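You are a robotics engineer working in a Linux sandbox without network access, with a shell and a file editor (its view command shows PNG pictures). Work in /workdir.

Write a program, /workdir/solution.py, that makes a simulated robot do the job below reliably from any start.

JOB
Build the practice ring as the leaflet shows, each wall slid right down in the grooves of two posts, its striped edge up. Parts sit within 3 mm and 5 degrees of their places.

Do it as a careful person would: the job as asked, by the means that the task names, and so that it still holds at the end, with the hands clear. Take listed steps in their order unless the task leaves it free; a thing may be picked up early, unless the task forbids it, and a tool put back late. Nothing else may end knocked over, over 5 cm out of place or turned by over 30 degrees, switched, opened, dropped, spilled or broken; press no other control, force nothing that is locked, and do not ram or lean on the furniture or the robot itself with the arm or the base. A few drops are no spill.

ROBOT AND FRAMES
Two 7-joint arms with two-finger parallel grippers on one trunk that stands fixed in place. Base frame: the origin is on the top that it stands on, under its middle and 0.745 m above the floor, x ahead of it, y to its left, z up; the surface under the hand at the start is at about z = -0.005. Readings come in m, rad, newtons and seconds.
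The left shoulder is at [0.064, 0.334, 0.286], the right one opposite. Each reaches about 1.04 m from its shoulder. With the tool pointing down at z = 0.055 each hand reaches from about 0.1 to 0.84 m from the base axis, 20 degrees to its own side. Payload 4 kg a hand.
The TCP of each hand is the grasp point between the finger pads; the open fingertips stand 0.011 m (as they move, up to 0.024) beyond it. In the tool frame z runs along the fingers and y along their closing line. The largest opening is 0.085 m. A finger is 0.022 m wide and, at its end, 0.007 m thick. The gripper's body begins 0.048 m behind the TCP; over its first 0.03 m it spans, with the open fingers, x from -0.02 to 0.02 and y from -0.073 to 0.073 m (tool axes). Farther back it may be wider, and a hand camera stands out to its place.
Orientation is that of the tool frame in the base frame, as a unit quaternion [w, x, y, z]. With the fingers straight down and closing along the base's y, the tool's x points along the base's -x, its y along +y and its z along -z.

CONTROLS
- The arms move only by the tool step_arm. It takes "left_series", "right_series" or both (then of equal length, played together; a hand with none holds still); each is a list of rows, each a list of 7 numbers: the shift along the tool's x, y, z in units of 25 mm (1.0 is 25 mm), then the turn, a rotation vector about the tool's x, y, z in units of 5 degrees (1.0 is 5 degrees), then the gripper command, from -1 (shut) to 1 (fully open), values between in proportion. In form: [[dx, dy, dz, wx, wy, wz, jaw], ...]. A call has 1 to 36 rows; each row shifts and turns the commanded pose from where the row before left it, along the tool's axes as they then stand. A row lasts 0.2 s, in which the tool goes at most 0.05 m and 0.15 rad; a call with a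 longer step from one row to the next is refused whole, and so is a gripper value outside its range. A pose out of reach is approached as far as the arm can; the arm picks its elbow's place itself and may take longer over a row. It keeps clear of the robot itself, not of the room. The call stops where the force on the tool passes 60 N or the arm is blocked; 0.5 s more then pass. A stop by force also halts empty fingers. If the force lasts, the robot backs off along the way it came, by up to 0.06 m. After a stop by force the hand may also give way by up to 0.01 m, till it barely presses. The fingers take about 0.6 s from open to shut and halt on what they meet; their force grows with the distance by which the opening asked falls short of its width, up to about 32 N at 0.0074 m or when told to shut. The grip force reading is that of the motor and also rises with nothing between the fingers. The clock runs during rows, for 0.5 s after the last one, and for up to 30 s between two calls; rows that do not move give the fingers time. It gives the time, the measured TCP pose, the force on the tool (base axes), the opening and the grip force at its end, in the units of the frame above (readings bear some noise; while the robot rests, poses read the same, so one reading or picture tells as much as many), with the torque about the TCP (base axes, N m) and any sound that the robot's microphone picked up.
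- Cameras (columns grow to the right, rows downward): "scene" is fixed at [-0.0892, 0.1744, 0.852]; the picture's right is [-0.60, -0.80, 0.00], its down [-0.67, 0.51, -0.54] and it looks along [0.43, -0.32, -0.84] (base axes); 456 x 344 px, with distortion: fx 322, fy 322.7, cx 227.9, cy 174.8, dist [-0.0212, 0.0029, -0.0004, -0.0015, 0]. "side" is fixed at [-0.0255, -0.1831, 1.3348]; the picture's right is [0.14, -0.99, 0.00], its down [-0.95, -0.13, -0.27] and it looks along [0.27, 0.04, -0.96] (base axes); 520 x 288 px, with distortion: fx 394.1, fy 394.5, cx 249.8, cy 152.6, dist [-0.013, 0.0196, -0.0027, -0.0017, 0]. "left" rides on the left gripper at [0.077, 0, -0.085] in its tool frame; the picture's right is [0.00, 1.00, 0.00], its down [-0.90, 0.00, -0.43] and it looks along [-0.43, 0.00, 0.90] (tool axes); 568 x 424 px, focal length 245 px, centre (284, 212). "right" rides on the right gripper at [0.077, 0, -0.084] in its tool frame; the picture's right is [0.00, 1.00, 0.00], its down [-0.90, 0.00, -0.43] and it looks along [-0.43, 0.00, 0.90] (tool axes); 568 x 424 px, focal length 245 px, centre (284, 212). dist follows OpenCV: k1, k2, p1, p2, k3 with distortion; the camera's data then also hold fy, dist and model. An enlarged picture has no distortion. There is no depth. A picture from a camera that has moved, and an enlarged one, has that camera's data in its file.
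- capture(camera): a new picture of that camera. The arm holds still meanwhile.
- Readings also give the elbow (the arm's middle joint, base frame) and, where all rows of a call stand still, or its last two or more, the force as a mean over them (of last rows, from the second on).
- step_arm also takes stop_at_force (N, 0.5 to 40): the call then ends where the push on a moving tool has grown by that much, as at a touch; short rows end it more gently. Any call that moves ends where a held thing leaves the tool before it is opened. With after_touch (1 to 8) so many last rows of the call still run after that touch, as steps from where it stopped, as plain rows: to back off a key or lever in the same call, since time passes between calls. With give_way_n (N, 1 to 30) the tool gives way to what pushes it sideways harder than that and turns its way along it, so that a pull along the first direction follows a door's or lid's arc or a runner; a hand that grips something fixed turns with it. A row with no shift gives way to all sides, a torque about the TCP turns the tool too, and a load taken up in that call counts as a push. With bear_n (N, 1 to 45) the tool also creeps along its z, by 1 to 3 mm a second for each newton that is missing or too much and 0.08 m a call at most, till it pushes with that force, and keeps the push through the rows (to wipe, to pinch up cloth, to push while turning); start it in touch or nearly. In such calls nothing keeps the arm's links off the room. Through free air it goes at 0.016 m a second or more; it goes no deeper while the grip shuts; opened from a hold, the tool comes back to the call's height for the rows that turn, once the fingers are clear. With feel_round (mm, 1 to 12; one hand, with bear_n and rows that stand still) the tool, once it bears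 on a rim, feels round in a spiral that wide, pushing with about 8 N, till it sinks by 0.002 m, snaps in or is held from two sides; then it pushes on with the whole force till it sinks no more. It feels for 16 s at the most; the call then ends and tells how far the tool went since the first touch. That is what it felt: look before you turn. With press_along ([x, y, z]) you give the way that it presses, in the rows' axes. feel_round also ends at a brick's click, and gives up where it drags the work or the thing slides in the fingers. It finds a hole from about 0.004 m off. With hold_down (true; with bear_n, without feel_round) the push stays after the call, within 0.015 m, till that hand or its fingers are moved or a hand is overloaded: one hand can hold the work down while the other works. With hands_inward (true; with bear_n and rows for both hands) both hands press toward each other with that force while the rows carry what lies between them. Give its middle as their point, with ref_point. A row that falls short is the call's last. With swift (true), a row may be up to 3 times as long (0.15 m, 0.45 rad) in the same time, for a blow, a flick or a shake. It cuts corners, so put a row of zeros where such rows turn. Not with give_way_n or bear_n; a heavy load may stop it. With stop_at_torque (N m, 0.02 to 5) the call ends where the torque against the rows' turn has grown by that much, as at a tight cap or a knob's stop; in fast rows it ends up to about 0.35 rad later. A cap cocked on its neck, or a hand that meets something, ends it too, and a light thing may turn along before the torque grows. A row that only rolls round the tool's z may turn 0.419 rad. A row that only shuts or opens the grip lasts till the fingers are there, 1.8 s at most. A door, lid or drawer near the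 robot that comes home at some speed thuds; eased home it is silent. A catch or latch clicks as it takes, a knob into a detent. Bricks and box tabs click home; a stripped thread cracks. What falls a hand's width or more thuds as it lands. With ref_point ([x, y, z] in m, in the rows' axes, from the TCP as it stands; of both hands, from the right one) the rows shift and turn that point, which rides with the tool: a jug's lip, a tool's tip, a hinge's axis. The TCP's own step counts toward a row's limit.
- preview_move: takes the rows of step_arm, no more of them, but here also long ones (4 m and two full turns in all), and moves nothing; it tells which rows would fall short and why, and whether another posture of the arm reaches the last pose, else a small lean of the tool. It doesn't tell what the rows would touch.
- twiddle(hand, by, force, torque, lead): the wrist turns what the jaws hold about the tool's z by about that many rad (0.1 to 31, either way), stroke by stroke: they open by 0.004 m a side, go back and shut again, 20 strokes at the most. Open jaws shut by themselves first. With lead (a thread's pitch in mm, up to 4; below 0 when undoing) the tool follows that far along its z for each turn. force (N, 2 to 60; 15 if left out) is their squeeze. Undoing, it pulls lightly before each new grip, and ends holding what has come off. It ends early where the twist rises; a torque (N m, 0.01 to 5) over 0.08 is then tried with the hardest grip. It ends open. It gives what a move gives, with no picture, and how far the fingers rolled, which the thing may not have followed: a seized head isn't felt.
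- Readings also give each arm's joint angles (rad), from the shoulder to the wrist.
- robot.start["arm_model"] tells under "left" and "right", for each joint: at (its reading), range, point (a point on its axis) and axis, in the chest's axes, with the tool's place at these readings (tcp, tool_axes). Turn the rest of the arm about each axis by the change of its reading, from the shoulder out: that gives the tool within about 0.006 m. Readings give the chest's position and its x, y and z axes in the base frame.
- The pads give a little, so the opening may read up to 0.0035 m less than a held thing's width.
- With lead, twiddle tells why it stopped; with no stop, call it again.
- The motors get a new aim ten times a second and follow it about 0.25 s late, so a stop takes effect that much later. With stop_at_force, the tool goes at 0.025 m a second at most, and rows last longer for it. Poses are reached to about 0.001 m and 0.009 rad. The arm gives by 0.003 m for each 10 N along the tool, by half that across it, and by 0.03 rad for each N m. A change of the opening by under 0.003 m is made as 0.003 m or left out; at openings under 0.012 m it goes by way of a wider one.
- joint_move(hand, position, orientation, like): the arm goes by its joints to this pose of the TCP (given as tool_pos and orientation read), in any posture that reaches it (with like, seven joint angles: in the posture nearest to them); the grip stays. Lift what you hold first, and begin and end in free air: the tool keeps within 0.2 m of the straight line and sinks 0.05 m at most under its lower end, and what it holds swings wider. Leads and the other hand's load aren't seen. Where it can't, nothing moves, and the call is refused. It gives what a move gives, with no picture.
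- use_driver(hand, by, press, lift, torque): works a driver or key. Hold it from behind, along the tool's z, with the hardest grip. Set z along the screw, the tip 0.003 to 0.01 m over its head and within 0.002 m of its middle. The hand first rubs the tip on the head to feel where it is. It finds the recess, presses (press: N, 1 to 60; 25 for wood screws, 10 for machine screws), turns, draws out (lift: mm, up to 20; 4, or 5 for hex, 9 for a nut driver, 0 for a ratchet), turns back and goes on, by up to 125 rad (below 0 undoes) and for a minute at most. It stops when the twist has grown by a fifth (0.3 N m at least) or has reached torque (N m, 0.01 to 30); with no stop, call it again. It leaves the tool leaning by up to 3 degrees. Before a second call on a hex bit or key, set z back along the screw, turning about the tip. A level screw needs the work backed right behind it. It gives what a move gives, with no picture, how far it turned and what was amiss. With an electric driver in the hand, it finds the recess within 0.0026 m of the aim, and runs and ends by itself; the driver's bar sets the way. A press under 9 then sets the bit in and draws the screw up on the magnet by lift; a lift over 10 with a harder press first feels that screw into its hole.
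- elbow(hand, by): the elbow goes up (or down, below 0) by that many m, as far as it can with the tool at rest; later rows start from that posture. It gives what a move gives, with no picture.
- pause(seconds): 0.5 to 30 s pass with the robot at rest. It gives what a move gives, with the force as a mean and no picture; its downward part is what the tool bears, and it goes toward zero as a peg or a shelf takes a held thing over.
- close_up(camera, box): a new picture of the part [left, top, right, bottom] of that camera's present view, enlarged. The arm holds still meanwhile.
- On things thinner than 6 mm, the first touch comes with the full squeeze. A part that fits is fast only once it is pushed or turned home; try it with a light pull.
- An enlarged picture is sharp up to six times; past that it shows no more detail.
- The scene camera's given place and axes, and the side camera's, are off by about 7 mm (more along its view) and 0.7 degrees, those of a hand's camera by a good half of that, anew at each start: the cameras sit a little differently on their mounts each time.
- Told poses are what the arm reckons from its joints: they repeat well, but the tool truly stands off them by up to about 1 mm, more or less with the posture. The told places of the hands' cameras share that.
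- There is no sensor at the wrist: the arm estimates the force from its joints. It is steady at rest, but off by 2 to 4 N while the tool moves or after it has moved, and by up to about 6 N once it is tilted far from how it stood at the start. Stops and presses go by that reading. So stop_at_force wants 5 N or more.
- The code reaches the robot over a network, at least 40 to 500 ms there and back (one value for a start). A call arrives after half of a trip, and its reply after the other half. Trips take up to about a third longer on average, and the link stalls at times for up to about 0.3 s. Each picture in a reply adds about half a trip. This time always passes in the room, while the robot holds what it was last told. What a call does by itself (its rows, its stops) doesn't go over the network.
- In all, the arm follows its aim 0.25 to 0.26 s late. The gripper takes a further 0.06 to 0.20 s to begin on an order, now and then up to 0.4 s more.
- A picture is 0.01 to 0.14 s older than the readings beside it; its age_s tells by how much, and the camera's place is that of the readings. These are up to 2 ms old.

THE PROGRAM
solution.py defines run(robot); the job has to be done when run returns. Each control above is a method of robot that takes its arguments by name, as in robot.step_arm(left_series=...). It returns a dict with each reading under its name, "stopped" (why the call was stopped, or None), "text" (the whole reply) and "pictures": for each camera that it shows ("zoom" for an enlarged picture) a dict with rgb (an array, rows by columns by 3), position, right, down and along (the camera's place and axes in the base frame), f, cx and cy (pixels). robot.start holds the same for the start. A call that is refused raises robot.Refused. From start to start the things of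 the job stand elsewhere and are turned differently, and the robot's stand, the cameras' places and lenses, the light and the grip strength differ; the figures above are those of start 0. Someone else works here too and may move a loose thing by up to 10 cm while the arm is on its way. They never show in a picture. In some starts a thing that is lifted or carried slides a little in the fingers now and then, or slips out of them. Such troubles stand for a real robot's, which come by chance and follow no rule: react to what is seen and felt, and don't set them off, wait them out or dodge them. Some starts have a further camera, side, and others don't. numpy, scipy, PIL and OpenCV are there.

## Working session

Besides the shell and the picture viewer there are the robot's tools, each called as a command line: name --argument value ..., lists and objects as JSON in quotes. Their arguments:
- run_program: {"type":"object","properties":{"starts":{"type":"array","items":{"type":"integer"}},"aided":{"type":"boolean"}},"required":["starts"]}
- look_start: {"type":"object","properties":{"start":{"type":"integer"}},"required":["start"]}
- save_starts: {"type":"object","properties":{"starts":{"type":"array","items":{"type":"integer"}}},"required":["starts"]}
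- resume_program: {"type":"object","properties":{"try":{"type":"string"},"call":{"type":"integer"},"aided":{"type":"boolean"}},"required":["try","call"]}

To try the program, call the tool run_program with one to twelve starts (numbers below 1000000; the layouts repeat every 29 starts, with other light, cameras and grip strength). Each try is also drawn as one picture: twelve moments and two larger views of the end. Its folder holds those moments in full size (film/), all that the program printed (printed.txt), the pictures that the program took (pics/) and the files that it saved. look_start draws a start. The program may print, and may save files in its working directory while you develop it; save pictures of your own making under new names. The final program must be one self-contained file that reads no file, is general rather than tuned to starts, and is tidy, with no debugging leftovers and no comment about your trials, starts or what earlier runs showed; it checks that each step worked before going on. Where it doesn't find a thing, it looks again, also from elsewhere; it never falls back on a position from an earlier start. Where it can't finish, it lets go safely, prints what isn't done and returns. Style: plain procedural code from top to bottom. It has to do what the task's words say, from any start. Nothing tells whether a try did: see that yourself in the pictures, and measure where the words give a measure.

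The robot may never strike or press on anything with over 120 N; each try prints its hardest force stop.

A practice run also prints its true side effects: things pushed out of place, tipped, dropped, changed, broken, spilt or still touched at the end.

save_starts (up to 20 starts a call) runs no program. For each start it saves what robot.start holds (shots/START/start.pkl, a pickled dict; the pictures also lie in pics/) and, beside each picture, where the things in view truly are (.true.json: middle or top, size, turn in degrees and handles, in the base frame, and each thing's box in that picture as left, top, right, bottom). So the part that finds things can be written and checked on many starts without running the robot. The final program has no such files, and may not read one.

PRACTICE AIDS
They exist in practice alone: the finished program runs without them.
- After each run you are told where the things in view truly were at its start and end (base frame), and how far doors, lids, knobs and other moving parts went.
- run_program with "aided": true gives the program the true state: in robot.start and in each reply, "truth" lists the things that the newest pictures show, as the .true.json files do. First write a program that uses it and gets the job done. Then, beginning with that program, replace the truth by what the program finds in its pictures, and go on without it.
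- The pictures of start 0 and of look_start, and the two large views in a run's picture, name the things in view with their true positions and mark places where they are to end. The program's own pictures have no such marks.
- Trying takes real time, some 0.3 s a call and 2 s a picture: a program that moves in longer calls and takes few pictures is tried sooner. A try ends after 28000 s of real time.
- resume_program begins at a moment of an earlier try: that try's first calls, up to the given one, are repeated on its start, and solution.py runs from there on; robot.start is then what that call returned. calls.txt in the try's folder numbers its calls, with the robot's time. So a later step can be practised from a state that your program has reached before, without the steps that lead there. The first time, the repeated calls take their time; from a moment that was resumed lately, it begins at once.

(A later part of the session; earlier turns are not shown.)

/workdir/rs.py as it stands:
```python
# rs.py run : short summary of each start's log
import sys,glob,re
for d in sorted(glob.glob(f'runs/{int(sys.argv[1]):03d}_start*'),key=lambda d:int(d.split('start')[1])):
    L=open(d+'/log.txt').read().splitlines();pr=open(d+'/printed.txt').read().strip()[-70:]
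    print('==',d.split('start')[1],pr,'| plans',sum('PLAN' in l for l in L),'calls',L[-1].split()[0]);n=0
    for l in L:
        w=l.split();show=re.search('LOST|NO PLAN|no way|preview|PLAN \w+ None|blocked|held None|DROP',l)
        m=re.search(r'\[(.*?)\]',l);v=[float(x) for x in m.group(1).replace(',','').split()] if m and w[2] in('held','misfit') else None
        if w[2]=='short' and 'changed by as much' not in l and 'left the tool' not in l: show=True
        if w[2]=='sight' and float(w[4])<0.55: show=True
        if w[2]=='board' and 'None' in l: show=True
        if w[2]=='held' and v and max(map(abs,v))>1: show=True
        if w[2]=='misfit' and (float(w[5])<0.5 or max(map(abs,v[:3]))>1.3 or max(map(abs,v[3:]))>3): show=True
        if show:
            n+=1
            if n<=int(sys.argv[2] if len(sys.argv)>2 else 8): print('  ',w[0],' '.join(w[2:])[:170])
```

run_program --starts '[1,7,12,25]'

```text
start 1: the program ran to its end; ended at 1012 s after 676 calls; force stops 0; side effects: none; picture: runs/012_start1/film.png
truly, at the start (base frame, m): practice ring board middle [0.223, 0.075, 0.016], turned -78.0 degrees; corner post middle [-0.028, 0.27, 0.033], turned 26.0 degrees; ring wall middle [0.279, -0.123, 0.036], turned -10.0 degrees; corner post middle [0.061, 0.227, 0.033], turned -116.0 degrees; ring wall middle [0.273, -0.158, 0.036], turned -10.0 degrees; corner post middle [0.165, 0.243, 0.033], turned 167.0 degrees; ring wall middle [0.267, -0.193, 0.036], turned -10.0 degrees; corner post middle [0.192, 0.352, 0.033], turned -156.0 degrees; ring wall middle [0.261, -0.229, 0.036], turned -10.0 degrees; pit lid middle [0.254, 0.308, 0.004], turned -149.0 degrees; small yellow tyre middle [0.252, 0.403, 0.003], turned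 178.0 degrees; leaflet middle [0.474, 0.126, 0.128], turned -73.0 degrees; wall holder middle [0.27, -0.176, 0.009], turned -100.0 degrees
truly, at the end (base frame, m): practice ring board middle [0.222, 0.076, 0.016], turned -78.0 degrees; corner post middle [0.103, 0.153, 0.037], turned -77.0 degrees; ring wall middle [0.243, -0.022, 0.042], turned 12.0 degrees; corner post middle [0.298, 0.195, 0.037], turned -168.0 degrees; ring wall middle [0.201, 0.174, 0.042], turned -168.0 degrees; corner post middle [0.146, -0.043, 0.037], turned 12.0 degrees; ring wall middle [0.125, 0.054, 0.042], turned 102.0 degrees; corner post middle [0.341, -0.001, 0.037], turned 102.0 degrees; ring wall middle [0.319, 0.097, 0.042], turned 102.0 degrees; pit lid middle [0.276, 0.088, 0.008], turned -168.0 degrees; small yellow tyre middle [0.21, 0.135, 0.021], turned 116.0 degrees
The ring is built.

start 7: the program ran to its end; ended at 599 s after 428 calls; force stops 0; side effects: none; picture: runs/012_start7/film.png
truly, at the start (base frame, m): practice ring board middle [0.298, -0.032, 0.018], turned -93.0 degrees; corner post middle [0.229, 0.186, 0.035], turned -106.0 degrees; ring wall middle [0.328, -0.249, 0.038], turned -13.0 degrees; corner post middle [0.086, 0.135, 0.035], turned 29.0 degrees; ring wall middle [0.32, -0.284, 0.038], turned -13.0 degrees; corner post middle [0.306, 0.225, 0.035], turned 74.0 degrees; ring wall middle [0.313, -0.319, 0.038], turned -13.0 degrees; corner post middle [0.17, 0.208, 0.035], turned 130.0 degrees; ring wall middle [0.305, -0.355, 0.038], turned -13.0 degrees; pit lid middle [0.388, 0.174, 0.006], turned -55.0 degrees; small yellow tyre middle [0.314, 0.164, 0.005], turned 144.0 degrees; leaflet middle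 [0.572, 0.031, 0.131], turned -83.0 degrees; wall holder middle [0.317, -0.302, 0.011], turned -103.0 degrees; steel thumb nut middle [0.379, 0.324, 0.005], turned 91.0 degrees
truly, at the end (base frame, m): practice ring board middle [0.298, -0.032, 0.018], turned -93.0 degrees; corner post middle [0.203, 0.073, 0.039], turned -93.0 degrees; ring wall middle [0.293, -0.131, 0.044], turned -2.0 degrees; corner post middle [0.403, 0.064, 0.039], turned 177.0 degrees; ring wall middle [0.303, 0.069, 0.044], turned 177.0 degrees; corner post middle [0.194, -0.127, 0.039], turned -3.0 degrees; ring wall middle [0.198, -0.026, 0.044], turned 87.0 degrees; corner post middle [0.393, -0.136, 0.039], turned 87.0 degrees; ring wall middle [0.398, -0.036, 0.044], turned -93.0 degrees; pit lid middle [0.352, -0.034, 0.01], turned -93.0 degrees; small yellow tyre middle [0.301, 0.028, 0.023], turned 136.0 degrees
The ring is built.

start 12: the program ran to its end; ended at 1251 s after 662 calls; force stops 0; side effects: none; picture: runs/012_start12/film.png
truly, at the start (base frame, m): practice ring board middle [0.266, -0.051, 0.017], turned -98.0 degrees; corner post middle [0.146, 0.153, 0.034], turned 27.0 degrees; ring wall middle [0.256, -0.233, 0.037], turned -11.0 degrees; corner post middle [0.109, 0.251, 0.034], turned 139.0 degrees; ring wall middle [0.249, -0.268, 0.037], turned -11.0 degrees; corner post middle [0.338, 0.122, 0.034], turned 58.0 degrees; ring wall middle [0.242, -0.303, 0.037], turned -11.0 degrees; corner post middle [0.294, 0.195, 0.034], turned 164.0 degrees; ring wall middle [0.235, -0.339, 0.037], turned -11.0 degrees; pit lid middle [0.429, 0.13, 0.005], turned 69.0 degrees; small yellow tyre middle [0.352, 0.226, 0.004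], turned 94.0 degrees; leaflet middle [0.53, -0.071, 0.13], turned -102.0 degrees; steel thumb nut middle [0.418, 0.282, 0.004], turned 76.0 degrees; wall holder middle [0.245, -0.286, 0.01], turned -101.0 degrees; white gear middle [0.362, 0.326, 0.005], turned -104.0 degrees; steel thumb nut middle [0.431, 0.335, 0.004], turned 76.0 degrees
truly, at the end (base frame, m): practice ring board middle [0.266, -0.051, 0.017], turned -98.0 degrees; corner post middle [0.379, 0.034, 0.038], turned 171.0 degrees; ring wall middle [0.281, 0.048, 0.043], turned -8.0 degrees; corner post middle [0.181, 0.063, 0.038], turned -98.0 degrees; ring wall middle [0.252, -0.15, 0.043], turned -8.0 degrees; corner post middle [0.153, -0.136, 0.038], turned -8.0 degrees; ring wall middle [0.365, -0.066, 0.043], turned 82.0 degrees; corner post middle [0.351, -0.164, 0.038], turned 82.0 degrees; ring wall middle [0.167, -0.037, 0.043], turned 82.0 degrees; pit lid middle [0.32, -0.059, 0.009], turned -8.0 degrees; small yellow tyre middle [0.275, 0.008, 0.022], turned 56.0 degrees
The ring is built.

start 25: the program ran to its end; ended at 700 s after 449 calls; force stops 0; side effects: none; picture: runs/012_start25/film.png
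truly, at the start (base frame, m): practice ring board middle [0.295, -0.052, 0.014], turned -95.0 degrees; corner post middle [0.084, 0.006, 0.031], turned 1.0 degrees; ring wall middle [0.204, -0.256, 0.034], turned 8.0 degrees; corner post middle [0.336, 0.225, 0.031], turned -79.0 degrees; ring wall middle [0.209, -0.292, 0.034], turned 8.0 degrees; corner post middle [0.275, 0.108, 0.031], turned -164.0 degrees; ring wall middle [0.215, -0.328, 0.034], turned 8.0 degrees; corner post middle [0.188, 0.134, 0.031], turned -29.0 degrees; ring wall middle [0.22, -0.363, 0.034], turned 8.0 degrees; pit lid middle [0.387, 0.142, 0.002], turned -98.0 degrees; small yellow tyre middle [0.311, 0.158, 0.001], turned 57.0 degrees; leaflet middle [0.535, -0.119, 0.126], turned -95.0 degrees; wall holder middle [0.212, -0.31, 0.007], turned -82.0 degrees
truly, at the end (base frame, m): practice ring board middle [0.295, -0.052, 0.014], turned -95.0 degrees; corner post middle [0.404, 0.039, 0.035], turned 175.0 degrees; ring wall middle [0.287, -0.152, 0.04], turned 175.0 degrees; corner post middle [0.386, -0.16, 0.035], turned 85.0 degrees; ring wall middle [0.305, 0.048, 0.04], turned 175.0 degrees; corner post middle [0.187, -0.143, 0.035], turned -5.0 degrees; ring wall middle [0.196, -0.044, 0.04], turned -95.0 degrees; corner post middle [0.205, 0.057, 0.035], turned -95.0 degrees; ring wall middle [0.396, -0.06, 0.04], turned -95.0 degrees; pit lid middle [0.35, -0.057, 0.006], turned -95.0 degrees; small yellow tyre middle [0.3, 0.008, 0.019], turned -38.0 degrees
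The ring is built.
```

```bash
cd /workdir; python3 rs.py 12 14
```

```text
== 1 The ring is built. | plans 15 calls 673
   107 preview 36 right hand would fall short: row 11 (row 11: joint 6 at its end (1 is at the shoulder); short by 0.03 m and 0.0 rad; another posture of the arm reaches the las
   133 preview 36 right hand would fall short: row 20, 21, 22, 23, 24, 25, 26, 27, 28 (row 20: joint 3, 7 at its end (1 is at the shoulder); short by 0.004 m and 0.122 rad; anot
   173 held 0.690 [0.12 0.02 -11.91 -0.13 -0.01 0.02]
   180 held 0.840 [-0.13 -0.01 11.82 0.14 0.17 0.01]
   221 held 0.810 [0.37 0.08 -5.2 -0.21 0.06 0.02]
   309 held 0.780 [0.42 -0.19 -1.99 0.05 0.02 -0.02]
   330 held 0.890 [0.1 0.86 -1.5 -0.63 0.13 0]
   334 LOST post [0.21 0.179 0.138]
   399 preview 34 right hand would fall short: row 9, 10, 11, 12, 13 (row 9: joint 3, 7 at its end (1 is at the shoulder); short by 0.012 m and 0.017 rad; another posture of the
   400 preview 24 right hand would fall short: row 8 (row 8: joint 3, 7 at its end (1 is at the shoulder); short by 0.013 m and 0.017 rad; another posture of the arm reaches the
   401 preview 36 right hand would fall short: row 10, 11, 12, 13, 14, 35, 36 (row 10: joint 3, 7 at its end (1 is at the shoulder); short by 0.017 m and 0.0 rad; another postur
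   402 preview 26 right hand would fall short: row 9 (row 9: joint 3, 7 at its end (1 is at the shoulder); short by 0.021 m and 0.017 rad; another posture of the arm reaches the
   403 preview 26 right hand would fall short: row 9, 10, 11, 12, 13, 25, 26 (row 9: joint 3, 7 at its end (1 is at the shoulder); short by 0.012 m and 0.017 rad; another postur
   404 preview 16 right hand would fall short: row 8 (row 8: joint 3, 7 at its end (1 is at the shoulder); short by 0.013 m and 0.017 rad; another posture of the arm reaches the
== 7 The ring is built. | plans 12 calls 423
   104 held 1.000 [0.03 -0 -1.52 -0 0.03 0.03]
   130 held None
   151 held None
   257 held 0.950 [0.49 0.05 -1.88 -0.03 0.24 -0.01]
   375 sight wall 0.300 [0 -0.09 0 0 0 0.02]
   398 misfit post 1 0.000 [0 0 -0 -0 -0 0]
   406 misfit wall 1 0.425 [-0.3 -0 -0.52 0 0.06 -0]
   410 misfit wall 3 0.785 [0.46 -0 1.45 0 -0.32 0]
   412 misfit wall 4 0.907 [0.57 -0 2.2 0 0.14 0]
   414 misfit post 1 0.000 [0 0 0 -0 -0 0]
== 12 The ring is built. | plans 19 calls 658
   68 preview 36 right hand would fall short: row 9, 10, 11, 12, 13, 14, 15 (row 9: joint 6 at its end (1 is at the shoulder); short by 0.033 m and 0.0 rad; another posture of 
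   69 preview 36 right hand would fall short: row 9, 10, 11, 12 (row 9: joint 6 at its end (1 is at the shoulder); short by 0.032 m and 0.017 rad; another posture of the arm re
   70 preview 36 right hand would fall short: row 9, 10, 11, 12, 13, 14, 15 (row 9: joint 6 at its end (1 is at the shoulder); short by 0.034 m and 0.0 rad; another posture of 
   71 preview 36 right hand would fall short: row 9, 10, 11 (row 9: joint 6 at its end (1 is at the shoulder); short by 0.032 m and 0.017 rad; another posture of the arm reache
   71 no way right [0.112 0.137 0.118] [0.436 -0 0] 0.153
   72 preview 36 right hand would fall short: row 9, 10, 11, 12, 13, 14, 15 (row 9: joint 6 at its end (1 is at the shoulder); short by 0.067 m and 0.0 rad; another posture of 
   73 preview 36 right hand would fall short: row 9, 10, 11 (row 9: joint 6 at its end (1 is at the shoulder); short by 0.064 m and 0.017 rad; another posture of the arm reache
   74 preview 36 right hand would fall short: row 8, 9, 10, 11, 12, 13, 14, 15 (row 8: joint 6 at its end (1 is at the shoulder); short by 0.034 m and 0.0 rad; another posture 
   75 preview 36 right hand would fall short: row 8, 9, 10, 11, 12 (row 8: joint 6 at its end (1 is at the shoulder); short by 0.032 m and 0.017 rad; another posture of the arm
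   75 no way right [0.168 0.153 0.118] [0.378 0.218 0] 0.963
   76 preview 36 right hand would fall short: row 8, 9, 10, 11, 12, 13, 14, 15, 20, 21, 22 (row 8: joint 6 at its end (1 is at the shoulder); short by 0.034 m and 0.0 rad; anot
   77 preview 36 right hand would fall short: row 8, 9, 10, 11 (row 8: joint 6 at its end (1 is at the shoulder); short by 0.032 m and 0.017 rad; another posture of the arm rea
   78 preview 36 right hand would fall short: row 8, 9, 10, 11, 12, 13, 14, 15, 18, 20, 21, 22, 23 (row 8: joint 6 at its end (1 is at the shoulder); short by 0.067 m and 0.0 r
   79 preview 36 right hand would fall short: row 8, 9, 10, 11, 12 (row 8: joint 6 at its end (1 is at the shoulder); short by 0.064 m and 0.017 rad; another posture of the arm
== 25 The ring is built. | plans 11 calls 446
   240 PLAN post None left 9.897 [84.1 6.42 31.21 0 -0 1.22] 48
   412 misfit the tyre 0.529 [-0.19 -0.47 1.51 0.06 0.02 -0]
   414 misfit post 1 0.000 [0 0 0 -0 -0 0]
   422 misfit wall 1 0.375 [0.9 0 1.03 -0 1.35 0]
   426 misfit wall 3 0.785 [0.23 -0 2.1 0 0.01 0]
   430 misfit post 1 0.000 [0 0 0 -0 0 -0]/workdir/rs.py:7: SyntaxWarning: invalid escape sequence '\w'
  w=l.split();show=re.search('LOST|NO PLAN|no way|preview|PLAN \w+ None|blocked|held None|DROP',l)
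```

```bash
cd /workdir && ls && wc -l src/* && cat build.sh ed.py && cat src/00* src/05* src/10* src/20*
```

```text
D1.pkl
base.py
build.sh
cal9.pkl
collect1.py
dev.py
ed.py
lay.py
lib.py
m.py
m.sh
m1.py
m2.py
m3.py
mont.py
pics
pm.py
rs.py
runs
shots
solution.py
src
start0
summ.py
summ.txt
t1.py
t2.py
t3.py
t4.py
t5.py
t6.py
t7.py
t8.py
t9.py
v
   47 src/00_head.py
   47 src/05_dbg.py
   49 src/10_geom.py
  156 src/20_motion.py
  182 src/30_vision.py
   92 src/40_board.py
  238 src/50_find.py
  106 src/55_measure.py
  225 src/60_plan.py
  215 src/70_look.py
  208 src/80_handle.py
   84 src/90_run.py
 1649 total
#!/bin/bash
# build.sh [final]: joins src/ into solution.py
cd /workdir
python3 - "$@" <<'P'
import glob,sys,re
parts=[open(f).read().strip('\n') for f in sorted(glob.glob('src/*.py'))]
t='\n\n\n'.join(parts)+'\n'
if 'final' in sys.argv:
    t=re.sub(r'#DBG<.*?#DBG>\n','',t,flags=re.S)
    t=''.join(l for l in t.splitlines(True) if '#DBG' not in l)
    t=re.sub(r'\n{4,}','\n\n\n',t)
open('lib.py' if 'lib' in sys.argv else 'solution.py','w').write(t)
P
def sub(p,a,b,new):
    p=__import__('glob').glob('/workdir/src/%s*'%p)[0]
    t=open(p).read();i=t.index(a);j=t.index(b,i) if b else len(t);open(p,'w').write(t[:i]+new+t[j:])
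def rep(p,a,new):
    p=__import__('glob').glob('/workdir/src/%s*'%p)[0]
    t=open(p).read();assert a in t,(p,a);open(p,'w').write(t.replace(a,new))
"""Builds the practice ring: lid into the pit, tyre onto the peg, four posts, four walls.

The hand cameras are calibrated on the board's print. Each part is found, measured from close
by, gripped, measured again in the fingers, lined up by sight, fed in by feel and checked.
Lengths are in metres, angles in radians, poses are 4 x 4 matrices in the base frame.
"""
import itertools

import cv2
import numpy as np
from numpy.linalg import inv, norm
from scipy.ndimage import gaussian_filter, gaussian_filter1d, map_coordinates
from scipy.optimize import least_squares, linear_sum_assignment
from scipy.spatial.transform import Rotation

MM = 0.001
DEG = np.pi / 180

# The robot.
HANDS = ("left", "right")
SHOULDER = {"left": np.array([0.06, 0.33, 0.286]), "right": np.array([0.06, -0.33, 0.286])}
UPPER_ARM, FOREARM, WRIST_TO_TCP = 0.421, 0.314, 0.309
FULL_OPENING = 0.085
FINGERS_DOWN = np.diag([-1.0, 1.0, -1.0, 1.0])
CAMERA_PLACE = np.array([0.077, 0.0, -0.086])
PICTURE_SIZE = np.array([568, 424])

# The kit. A part's frame lies in its middle, the board's in the middle of its top face.
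# A post's grooves face its +x and +y; a wall runs along its x.
BOARD_HALF, BOARD_THICK, HOLE_DEPTH, PEG_HEIGHT = 0.125, 0.018, 0.014, 0.022
PIT, PEG = (0.0, 0.055), (-0.06, 0.0)
SOCKETS = ((-0.1, -0.1), (0.1, -0.1), (0.1, 0.1), (-0.1, 0.1))
HALF = {"lid": np.array([0.022, 0.022, 0.008]), "tyre": np.array([0.016, 0.016, 0.007]),
        "post": np.array([0.010, 0.010, 0.037]), "wall": np.array([0.0955, 0.002, 0.028])}
TYRE_HOLE, HOLDER_FLOOR = 0.0059, 0.012
SIDES = np.array([[1.0, 0, 0], [0, 1, 0], [-1, 0, 0], [0, -1, 0]])
UP = np.array([0, 0, 1.0])
SIGHTS = np.array([[0, 0, -1], [0.54, 0, -0.84], [-0.15, 0.52, -0.84], [-0.15, -0.52, -0.84]])

# Typical colours, used only for the direction in which colour changes across an edge.
GREY, DARK, WHITE, WOOD = (165, 155, 140), (65, 55, 52), (215, 205, 190), (150, 120, 82)
RED, BLUE, GREEN, YELLOW = (185, 52, 50), (120, 155, 185), (70, 105, 75), (205, 185, 75)

# The part of the table that is searched and mapped.
AREA_LOW, AREA_HIGH = np.array([-0.2, -0.95]), np.array([0.9, 0.75])
ROUGH_TABLE, TRAVEL_HEIGHT = -0.005, 0.105
MAP_CELL, MAP_LEVELS = 0.005, 0.006 + 0.02 * np.arange(15)
#DBG<
job_debug = {}
LOG, FITS = [], []


def freeze(view):
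    kept = {key: value for key, value in view.items() if key not in ("rgb", "hues", "open")}
    return dict(kept, open=cv2.imencode(".png", view["open"].astype(np.uint8))[1])


def record(views, **rest):
    import sys
    new = dict(rest, views=[freeze(view) for view in views], by=sys._getframe(2).f_code.co_name)
    if FITS and FITS[-1]["views"][-1]["call"] == views[-1]["call"] and FITS[-1]["by"] == new["by"]:
        new = max(FITS.pop(), new, key=lambda fit: fit["share"])
    FITS.append(new)


def save_debug(job):
    import pickle
    open("log.txt", "w").write("\n".join(LOG) + "\n")
    pickle.dump(FITS, open("fits.pkl", "wb"))
    pickle.dump({key: value for key, value in job.items() if key not in ("robot", "room")}, open("job.pkl", "wb"))


def log(job, *items):
    def show(x):
        if isinstance(x, np.ndarray):
            return "[" + " ".join("%.4g" % round(v, 3) for v in x.ravel()) + "]"
        return "%.3f" % x if isinstance(x, (float, np.floating)) else str(x)
    LOG.append("%4d %6.1f " % (job.get("calls", [0])[0], job["reading"].get("time", 0)) + " ".join(map(show, items)))


def mmdeg(pose):
    return (to_vector(pose) * np.repeat([1000, 1 / DEG], 3)).round(2)


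class Counted:
    def __init__(self, robot, calls):
        self.robot, self.calls, self.start, self.Refused = robot, calls, robot.start, robot.Refused

    def __getattr__(self, name):
        def call(**kw):
            self.calls[0] += 1
            return getattr(self.robot, name)(**kw)
        return call
#DBG>
# ---------------------------------------------------------------- geometry

def frame(place=(0, 0, 0), yaw=0.0):
    """A 4 x 4 pose from a place and a turn about the vertical."""
    pose = np.eye(4)
    pose[:2, :2] = [[np.cos(yaw), -np.sin(yaw)], [np.sin(yaw), np.cos(yaw)]]
    pose[:3, 3] = place
    return pose


def from_vector(vector):
    """A pose from a shift and a rotation vector."""
    pose = np.eye(4)
    pose[:3, :3] = cv2.Rodrigues(np.array(vector[3:], float))[0]
    pose[:3, 3] = vector[:3]
    return pose


def to_vector(pose):
    return np.r_[pose[:3, 3], Rotation.from_matrix(pose[:3, :3]).as_rotvec()]


def turn(x=0.0, y=0.0, z=0.0):
    return from_vector([0, 0, 0, x, y, z])


def shift(x=0.0, y=0.0, z=0.0):
    return frame((x, y, z))


def apply(pose, points):
    return np.asarray(points, float) @ pose[:3, :3].T + pose[:3, 3]


def yaw_of(pose):
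    return np.arctan2(pose[1, 0] - pose[0, 1], pose[0, 0] + pose[1, 1])


def tilt_of(pose):
    return np.arccos(np.clip(pose[2, 2], -1, 1))


def wrap(angle, period=2 * np.pi):
    return (angle + period / 2) % period - period / 2


def unit(vectors):
    vectors = np.asarray(vectors, float)
    return vectors / np.maximum(norm(vectors, axis=-1, keepdims=True), 1e-12)
# ---------------------------------------------------------------- moving the arms

def tool_down(place, yaw, pitch=0.0):
    """A tool pose with the fingers down, turned by yaw and leaning about the closing line."""
    return frame(place, yaw) @ FINGERS_DOWN @ turn(y=pitch)


def tool_now(job, hand):
    w, x, y, z = job["reading"][hand + "_orientation"]
    pose = frame(job["reading"][hand + "_tool_pos"])
    pose[:3, :3] = Rotation.from_quat([x, y, z, w]).as_matrix()
    return pose


def opening_now(job, hand):
    return job["reading"][hand + "_grip_width"]


def wrist_offset(hand, pose):
    return pose[:3, 3] - WRIST_TO_TCP * pose[:3, 2] - SHOULDER[hand]


def elbow_offset(wrist):
    """Where the elbow stands from the shoulder when it is as high as it can be."""
    span = np.clip(norm(wrist), UPPER_ARM - FOREARM + MM, UPPER_ARM + FOREARM - MM)
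    line, along = unit(wrist), (UPPER_ARM ** 2 - FOREARM ** 2 + span ** 2) / (2 * span)
    return along * line + np.sqrt(UPPER_ARM ** 2 - along ** 2) * unit(UP - line[2] * line)


def lean_and_yaw(pose):
    """Splits a tool's orientation into a lean (rotation vector) and a turn about the vertical."""
    axis = np.cross([0, 0, -1.0], pose[:3, 2])
    lean = unit(axis) * np.arctan2(norm(axis), -pose[2, 2])
    return lean, yaw_of(turn(*-lean) @ pose @ FINGERS_DOWN)


def wrist_roll(hand, pose):
    """Roughly how far the last joint stands from the middle of its range at this pose."""
    offset = wrist_offset(hand, pose)
    return wrap(lean_and_yaw(pose)[1] - np.arctan2(offset[1], offset[0]) - np.pi)


def glide(start, goal, step=0.04, angle=0.13):
    """Evenly spaced poses on the direct way, without the start."""
    spin = to_vector(inv(start) @ goal)[3:]
    way = goal[:3, 3] - start[:3, 3]
    count = max(1, int(np.ceil(max(norm(way) / step, norm(spin) / angle))))
    return [shift(*way * k / count) @ start @ turn(*spin * k / count) for k in range(1, count + 1)]


def swing(hand, start, goal, roll, stop=None):
    """Like glide, but turns the way that the wrist allows from its present roll, keeps out from
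    the shoulder and, given a stop on the way, does its turning there."""
    (lean0, yaw0), (lean1, yaw1) = lean_and_yaw(start), lean_and_yaw(goal)
    near, far = wrist_offset(hand, start), wrist_offset(hand, goal)
    expected = wrist_roll(hand, goal) - roll + np.arctan2(far[1], far[0]) - np.arctan2(near[1], near[0])
    spin = expected + wrap(yaw1 - yaw0 - expected)
    marks = [np.r_[start[:3, 3], lean0, yaw0], np.r_[goal[:3, 3], lean1, yaw0 + spin]]
    if stop is not None:
        marks[1:1] = [np.r_[stop, mark[2:]] for mark in marks]
    poses = [start]
    for before, after in zip(marks, marks[1:]):
        change = after - before
        count = max(1, int(np.ceil(max(norm(change[:3]) / 0.035, (norm(change[3:6]) + abs(change[6])) / 0.13))))
        for mark in np.linspace(before, after, count + 1)[1:]:
            pose = from_vector(mark[:6]) @ tool_down((0, 0, 0), mark[6])
            offset = wrist_offset(hand, pose)
            least = np.sqrt(max(min(0.27, norm(near), norm(far)) ** 2 - offset[2] ** 2, 0))
            pose[:2, 3] += unit(offset[:2]) * max(0, least - norm(offset[:2]))
            poses += glide(poses[-1], pose, 0.045, 0.14)
    return poses[1:]


def rows_along(start, poses, opening):
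    jaw = float(np.clip(2 * opening / FULL_OPENING - 1, -1, 1))
    rows = []
    for before, after in zip([start] + poses, poses):
        step = to_vector(inv(before) @ after)
        rows.append([*map(float, step[:3] / 0.025), *map(float, step[3:] / (5 * DEG)), jaw])
    return rows


def can_follow(job, hand, poses):
    """Asks the robot whether the arm gets through these poses from where it stands."""
    keep = np.unique(np.linspace(0, len(poses) - 1, 36).round().astype(int))
    rows = rows_along(job["aim"][hand], [poses[k] for k in keep], job["opening"][hand])
    try:
        text = job["robot"].preview_move(**{hand + "_series": rows})["text"]
    except job["robot"].Refused:
        log(job, "preview refused")  #DBG
        return False
    if "fall short" in text: log(job, "preview", len(rows), text[:260].replace("\n", " "))  #DBG
    return "fall short" not in text


def follow(job, hand, poses, rest=0, stop_at_force=None):
    """Drives through the poses, then rests for some rows.

    Tells whether the hand got there and still has what it held.
    """
    poses = list(poses) or [job["aim"][hand]]
    poses += [poses[-1]] * rest
    options = {"stop_at_force": stop_at_force} if stop_at_force else {}
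    for first in range(0, len(poses), 36):
        chunk = poses[first:first + 36]
        rows = rows_along(job["aim"][hand], chunk, job["opening"][hand])
        job["reading"] = job["robot"].step_arm(**{hand + "_series": rows}, **options)
        now = tool_now(job, hand)
        miss = to_vector(inv(now) @ chunk[-1])
        short = job["reading"]["stopped"] or norm(miss[:3]) > 9 * MM or norm(miss[3:]) > 3 * DEG
        # Rows count from the commanded pose, which the readings scatter around in free air.
        scatter = np.repeat([0.6 * MM, 0.3 * DEG], 3)
        free = now @ from_vector(np.clip(miss * np.repeat([0.75, 0.9], 3), -scatter, scatter))
        job["aim"][hand] = now if short else chunk[-1] if stop_at_force else free
        if short: log(job, "short", hand, str(job["reading"]["stopped"]).split("): ")[-1].split(";")[0], mmdeg(from_vector(miss)))  #DBG
        if has_slipped(job, hand) or short:
            return False
    return True


def has_slipped(job, hand):
    """Keeps track of the held part. If it is gone, the loose parts nearby need a new look."""
    part = job["held"][hand]
    if not part:
        return False
    part["pose"] = tool_now(job, hand) @ part["in hand"]
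    if opening_now(job, hand) > 1.5 * MM:
        return False
    log(job, "LOST", part["kind"], part["pose"][:3, 3])  #DBG
    job["held"][hand] = None
    forget(job, part)
    for other in job["parts"]:
        if not other["seated"] and norm(other["pose"][:2, 3] - part["pose"][:2, 3]) < 0.22:
            other["measured"] = False
    return True


def forget(job, part):
    job["parts"] = [other for other in job["parts"] if other is not part]
    if part["real"]:
        job["last seen"][part["kind"]] = part["pose"][:2, 3]


def raise_elbow(job, hand):
    """Brings the elbow back over the arm if it has swung out."""
    top = SHOULDER[hand] + elbow_offset(wrist_offset(hand, job["aim"][hand]))
    if norm(job["reading"][hand + "_elbow"] - top) > 0.07:
        try:
            job["reading"] = job["robot"].elbow(hand=hand, by=0.4)
        except job["robot"].Refused:
            pass


def set_opening(job, hand, opening):
    job["opening"][hand] = opening
    follow(job, hand, [], rest=1)
```

```bash
cd /workdir && cat src/60*
```

```text
# ---------------------------------------------------------------- choosing poses and ways

def hand_points(opening):
    """Points on the fingers, the camera and the wrist, in the tool frame."""
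    points = [box_points(middle, half, 0.55 * half[0] + MM) for middle, half in finger_boxes(opening)]
    points.append(box_points((0.0725, 0, -0.105), (0.0325, 0.025, 0.03), 0.02))
    angles = np.arange(0, 360, 20) * DEG
    for back in np.arange(0.078, 0.36, 0.025):
        radius = 0.06 if 0.14 < back < 0.2 else 0.047
        points.append(np.column_stack([radius * np.cos(angles), radius * np.sin(angles), 0 * angles - back]))
    return np.vstack(points)


def arm_cost(job, hand, pose):
    """How close the arm's links come to the mast and the room's walls."""
    wrist = wrist_offset(hand, pose)
    elbow = elbow_offset(wrist)
    links = SHOULDER[hand] + np.vstack([np.linspace(0.5 * elbow, elbow, 6), np.linspace(elbow, wrist, 9)])
    mast = box_distance(robot_boxes()[:3], links)
    return np.inf if mast < 0.065 else 3 * ramp(-mast, -0.13, -0.06) + 50 * max(0, 0.1 - clutter_distance(job, links + 0.06 * UP))


def reach_cost(job, hand, pose):
    """How near the pose lies to the arm's limits; infinite beyond them."""
    wrist = wrist_offset(hand, pose)
    span, roll = norm(wrist), abs(wrist_roll(hand, pose))
    bend = np.arccos(np.clip(unit(wrist - elbow_offset(wrist)) @ pose[:3, 2], -1, 1))
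    if not 0.245 < span < 0.722 or norm(wrist[:2]) < 0.1 or roll > 168 * DEG or bend > 114 * DEG:
        return np.inf
    return (ramp(-span, -0.29, -0.245) + ramp(span, 0.66, 0.722) + ramp(bend, 95 * DEG, 114 * DEG)
            + ramp(roll, 135 * DEG, 168 * DEG) + 0.3 * span + arm_cost(job, hand, pose))


def crowding(job, points, skip=()):
    """How close the points come to anything; infinite where they would touch."""
    things, robot = box_distance(kit_boxes(job, skip), points), box_distance(robot_boxes(), points)
    if things < 1.5 * MM or robot < 6 * MM or box_distance(floor_boxes(job), points) < 0.3 * MM:
        return np.inf
    clutter = clutter_distance(job, points)
    return (2 * ramp(-things, -0.009, 0) ** 2 + 3 * ramp(-robot, -0.04, 0) ** 2
            + 2 * ramp(-clutter, -0.02, 0) + 60 * max(0, -clutter))


def raised(job, pose, points, extra=0.0):
    """The pose lifted until all the points pass over the kit."""
    return shift(z=max(0, table_height(job) + TRAVEL_HEIGHT + extra - apply(pose, points)[:, 2].min())) @ pose


def ways(job, hand, goal):
    """Ways up, across and down to the goal, clear of things with what the hand holds; best first."""
    start, held = job["aim"][hand], job["held"][hand]
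    points = hand_points(held["width"] if held else job["opening"][hand])[::3]
    if held:
        points = np.vstack([points, apply(held["in hand"], box_points(0, HALF[held["kind"]], 0.02))])
    last_joint = job["reading"][hand + "_joint angles"][6] * (-1 if hand == "left" else 1)
    stops = [None] if job["board"] is None else [None, job["board"][:2, 3], SHOULDER[hand][:2] * 0.4 + [0.22, 0]]
    found = []
    for extra, stop in itertools.product((0, 0.07, 0.2), stops):
        first, last = raised(job, start, points, extra), raised(job, goal, points, extra)
        across = [raised(job, pose, points) for pose in swing(hand, first, last, last_joint, stop)]
        costs = [crowding(job, apply(pose, points), [held]) + arm_cost(job, hand, pose) for pose in across[::2] + [last]]
        poses = [start]
        for pose in [first] + across + [goal]:
            if not np.allclose(pose, poses[-1], atol=1e-5):
                poses += glide(poses[-1], pose, 0.046 if max(costs) < 2 else 0.02, 0.141)
        found.append((max(costs) + np.mean(costs) + 8 * extra + 0.4 * (stop is not None), poses[1:] or [goal]))
        if found[-1][0] < 0.4:
            yield found.pop()[1]
    yield from (poses for cost, poses in sorted(found, key=lambda item: item[0])[:4] if cost < 12)


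def travel(job, hand, goal):
    """Takes the hand to the goal, with the other one parked. Tells whether it got there."""
    if job["busy"] not in (None, hand):
        park(job, job["busy"])
    poses = next((way for way in ways(job, hand, goal) if can_follow(job, hand, way)), None)
    if poses is None:
        log(job, "no way", hand, goal[:3, 3], lean_and_yaw(goal)[0], wrist_roll(hand, goal))  #DBG
        return False
    job["busy"] = hand
    for stage in np.array_split(poses, np.ceil(len(poses) / 16)):
        start = job["aim"][hand]
        if not follow(job, hand, stage, rest=2):
            if "left the tool" not in str(job["reading"]["stopped"]):
                follow(job, hand, glide(job["aim"][hand], start, 0.015)[:3])
            return False
        raise_elbow(job, hand)
    return True


def park(job, hand):
    if not travel(job, hand, job["park"][hand]):
        follow(job, hand, glide(job["aim"][hand], raised(job, job["aim"][hand], hand_points(0), 0.2), 0.015), stop_at_force=20)
        travel(job, hand, job["park"][hand])
    job["busy"] = None


# ---------------------------------------------------------------- choosing grips and places

def tip_places(kind, pitch):
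    """Where the fingertips may end on a part at this pitch: along, up and what speaks against it."""
    slant, side = abs(np.sin(pitch)), np.sign(pitch)
    if kind == "post":
        standing = [(-0.016 * np.sin(pitch), 0.02 - 0.016 * np.cos(pitch), 0)]
        lying = [(-side * (0.008 - 0.011 * np.cos(pitch)), up, 0.2 + 20 * abs(up - 0.006)) for up in (0.006, 0.022, -0.014)]
        return standing * int(abs(pitch) < 50 * DEG) + lying * int(abs(pitch) > 40 * DEG)
    if abs(pitch) > 50 * DEG:
        return [] if kind == "wall" else [(0, 0, 0)]
    if kind == "wall":
        return [(along, 0.002 + 0.024 * slant, 30 * abs(along + 0.012)) for along in (-0.012, -0.04, 0.03)]
    return [(0, (-0.005 if kind == "tyre" else -0.003) + 0.011 * slant, 0)]


def grips(kind, flipped):
    """Ways to hold a part: the tool's pose in its frame, the width held and a cost."""
    found = []
    flips = (0, np.pi) if flipped else (0,)
    for flip, yaw in itertools.product(flips, np.arange(0, 360, {"tyre": 30, "wall": 180}.get(kind, 90)) * DEG):
        for pitch in np.array([0, -12, 12, -24, 24, -36, 36, -48, 48, -60, 60, -90, 90]) * DEG:
            for along, up, cost in tip_places(kind, pitch):
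                found.append((turn(x=flip) @ frame(yaw=yaw) @ tool_down((along, 0, up), 0, pitch), 2 * HALF[kind][1], cost))
        if kind == "post":
            found += [(frame(yaw=yaw) @ tool_down((-0.006, 0, 0), 0, np.pi / 2) @ turn(z=roll), 2 * HALF[kind][2], 1)
                      for roll in (-np.pi / 2, np.pi / 2)]
    return [{"pose": tips @ shift(z=-fingertip(width)), "width": width, "cost": cost} for tips, width, cost in found]


def gape(width):
    """The opening with which the fingers pass round a part."""
    return min(width + 0.013, FULL_OPENING)


def hold_cost(job, hand, tool, width, part, known):
    """What speaks against coming down to this tool pose and leaving it again."""
    beside = part["real"] and norm(part["pose"][:3, 3] - tool[:3, 3]) < 0.14
    key = (hand, width, beside and id(part), *(tool.round(4) + 0.0).ravel())
    if width not in known:
        known[width] = np.vstack([hand_points(gape(width)), hand_points(width)[::2]])
    if key not in known:
        lean = np.pi - tilt_of(tool)
        cost = np.inf if lean > 62 * DEG else (lean / (30 * DEG)) ** 2 + reach_cost(job, hand, tool)
        if cost < np.inf:
            around = apply(tool, known[width])
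            cost += crowding(job, np.vstack([around, around[::3] + 0.04 * UP, around[::3] + 0.09 * UP]), [part] * int(beside))
            cost += 0.1 * reach_cost(job, hand, shift(z=0.07) @ tool)
            cost += 4 * sum(hand == other and norm(to_vector(inv(pose) @ tool) / np.repeat([0.02, 0.3], 3)) < 1
                            for other, pose in job["failed"])
        known[key] = cost if cost < 11 else np.inf
    return known[key]


def free_places(job, part, places):
    """The places on which no other loose part lies."""
    loose = [(other["pose"], HALF[other["kind"]], 0) for other in job["parts"] if not other["seated"] and other is not part]
    points = box_points(0, HALF[part["kind"]], 0.01)
    return [place for place in places if box_distance(loose, apply(job["board"] @ place["pose"], points)) > 2 * MM]


def plans(job, parts, places, known):
    """Ways to bring one of the parts to one of the places, cheapest first."""
    kind = parts[0]["kind"]
    turns = np.arange(0, 360, {"lid": 90, "tyre": 30, "post": 360, "wall": 180}[kind]) * DEG
    flipped = any(part["pose"][2, 2] < -0.3 for part in parts)
    found = []
    for part in parts:
        free = free_places(job, part, places)
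        for hand, grip in itertools.product(sorted(job["calibrated"]), grips(kind, flipped)):
            picking = grip["cost"] + hold_cost(job, hand, part["pose"] @ grip["pose"], grip["width"], part, known)
            for place, spin in itertools.product(free, turns if picking < np.inf else []):
                goal = place["pose"] @ frame(yaw=spin)
                tool = job["board"] @ shift(z=place["let go"]) @ goal @ grip["pose"]
                cost = picking + hold_cost(job, hand, tool, grip["width"], part, known) + place["then"]
                cost += 0.1 * (hand != job["busy"]) + (place["entry"] > 0) * ((np.pi - tilt_of(tool)) / (36 * DEG)) ** 4
                if cost < np.inf:
                    found.append({"cost": cost, "hand": hand, "part": part, "grip": grip, "place": place, "goal": goal, "tool": tool})
    return sorted(found, key=lambda plan: plan["cost"])


def new_place(name, kind, pose, entry=0.0, let_go=0.0):
    """A place in the board's frame. Coming from above, the part meets its seat entry metres
    before it is home, and the fingers open let_go metres before."""
    return {"name": name, "kind": kind, "pose": pose, "entry": entry, "let go": let_go, "then": 0, "part": None}


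def ring_places():
    """Where the parts belong, in the leaflet's order."""
    places = [new_place("the lid", "lid", frame((*PIT, HALF["lid"][2] - HOLE_DEPTH)), HOLE_DEPTH, 0.01),
              new_place("the tyre", "tyre", frame((*PEG, HALF["tyre"][2])), PEG_HEIGHT)]
    for k, corner in enumerate(SOCKETS):
        places.append(new_place(f"post {k + 1}", "post", frame((*corner, HALF["post"][2] - HOLE_DEPTH), k * np.pi / 2), HOLE_DEPTH))
    for k in range(4):
        pose = frame(yaw=k * np.pi / 2) @ shift(0, SOCKETS[0][1], HALF["wall"][2])
        places.append(new_place(f"wall {k + 1}", "wall", pose, 2 * HALF["post"][2] - HOLE_DEPTH))
    return places


def rest_places(job, kind, upright):
    """Places where a part can be set down, upright or on its side, to be gripped anew."""
    if kind == "wall":
        return [new_place(None, kind, inv(job["board"]) @ slot, 0.015) for slot in job["holder"] if upright]
    spots = np.array([(0.065, -0.01, 0.03), (0.03, -0.085, 0.03), (-0.055, 0.055, 0.03), (0.05, 0.04, 0.03)])
    x, y, _ = max(spots, key=lambda spot: min(0.039, box_distance(kit_boxes(job), apply(job["board"], [spot]))))
    tips = [np.eye(4)] if upright else [turn(y=np.pi / 2) @ frame(yaw=k * np.pi / 2) for k in range(4 if kind == "post" else 1)]
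    return [new_place(None, kind, frame((x, y, HALF[kind][2 if upright else 0]), yaw * DEG) @ tip)
            for tip in tips for yaw in range(0, 360 if kind == "post" or not upright else 90, 45)]


def choose(job, parts, places):
    """The next move: a part to its place or, where that is awkward, to a rest on the way there."""
    known, kind, goals = {}, parts[0]["kind"], list(places)
    options = plans(job, parts, places, known)
    best = [[next((plan for plan in options if plan["part"] is part and plan["place"] is place), {"cost": 30})
             for place in places] for part in parts]
    pairs = zip(*linear_sum_assignment([[plan["cost"] for plan in row] for row in best]))
    plan = min((best[row][column] for row, column in pairs), key=lambda plan: plan["cost"])
    for upright, worth_it in ((True, 3.5), (False, 9)):
        if plan["cost"] < worth_it:
            break
        rests = rest_places(job, kind, upright)
        for rest in rests:
            onward = plans(job, [{"kind": kind, "pose": job["board"] @ rest["pose"], "real": False}], goals, known)
            rest["then"] = 1.5 + onward[0]["cost"] if onward else np.inf
        goals += rests
        plan = next(iter(plans(job, parts, goals, known)), plan)
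    return plan if "hand" in plan else None
```

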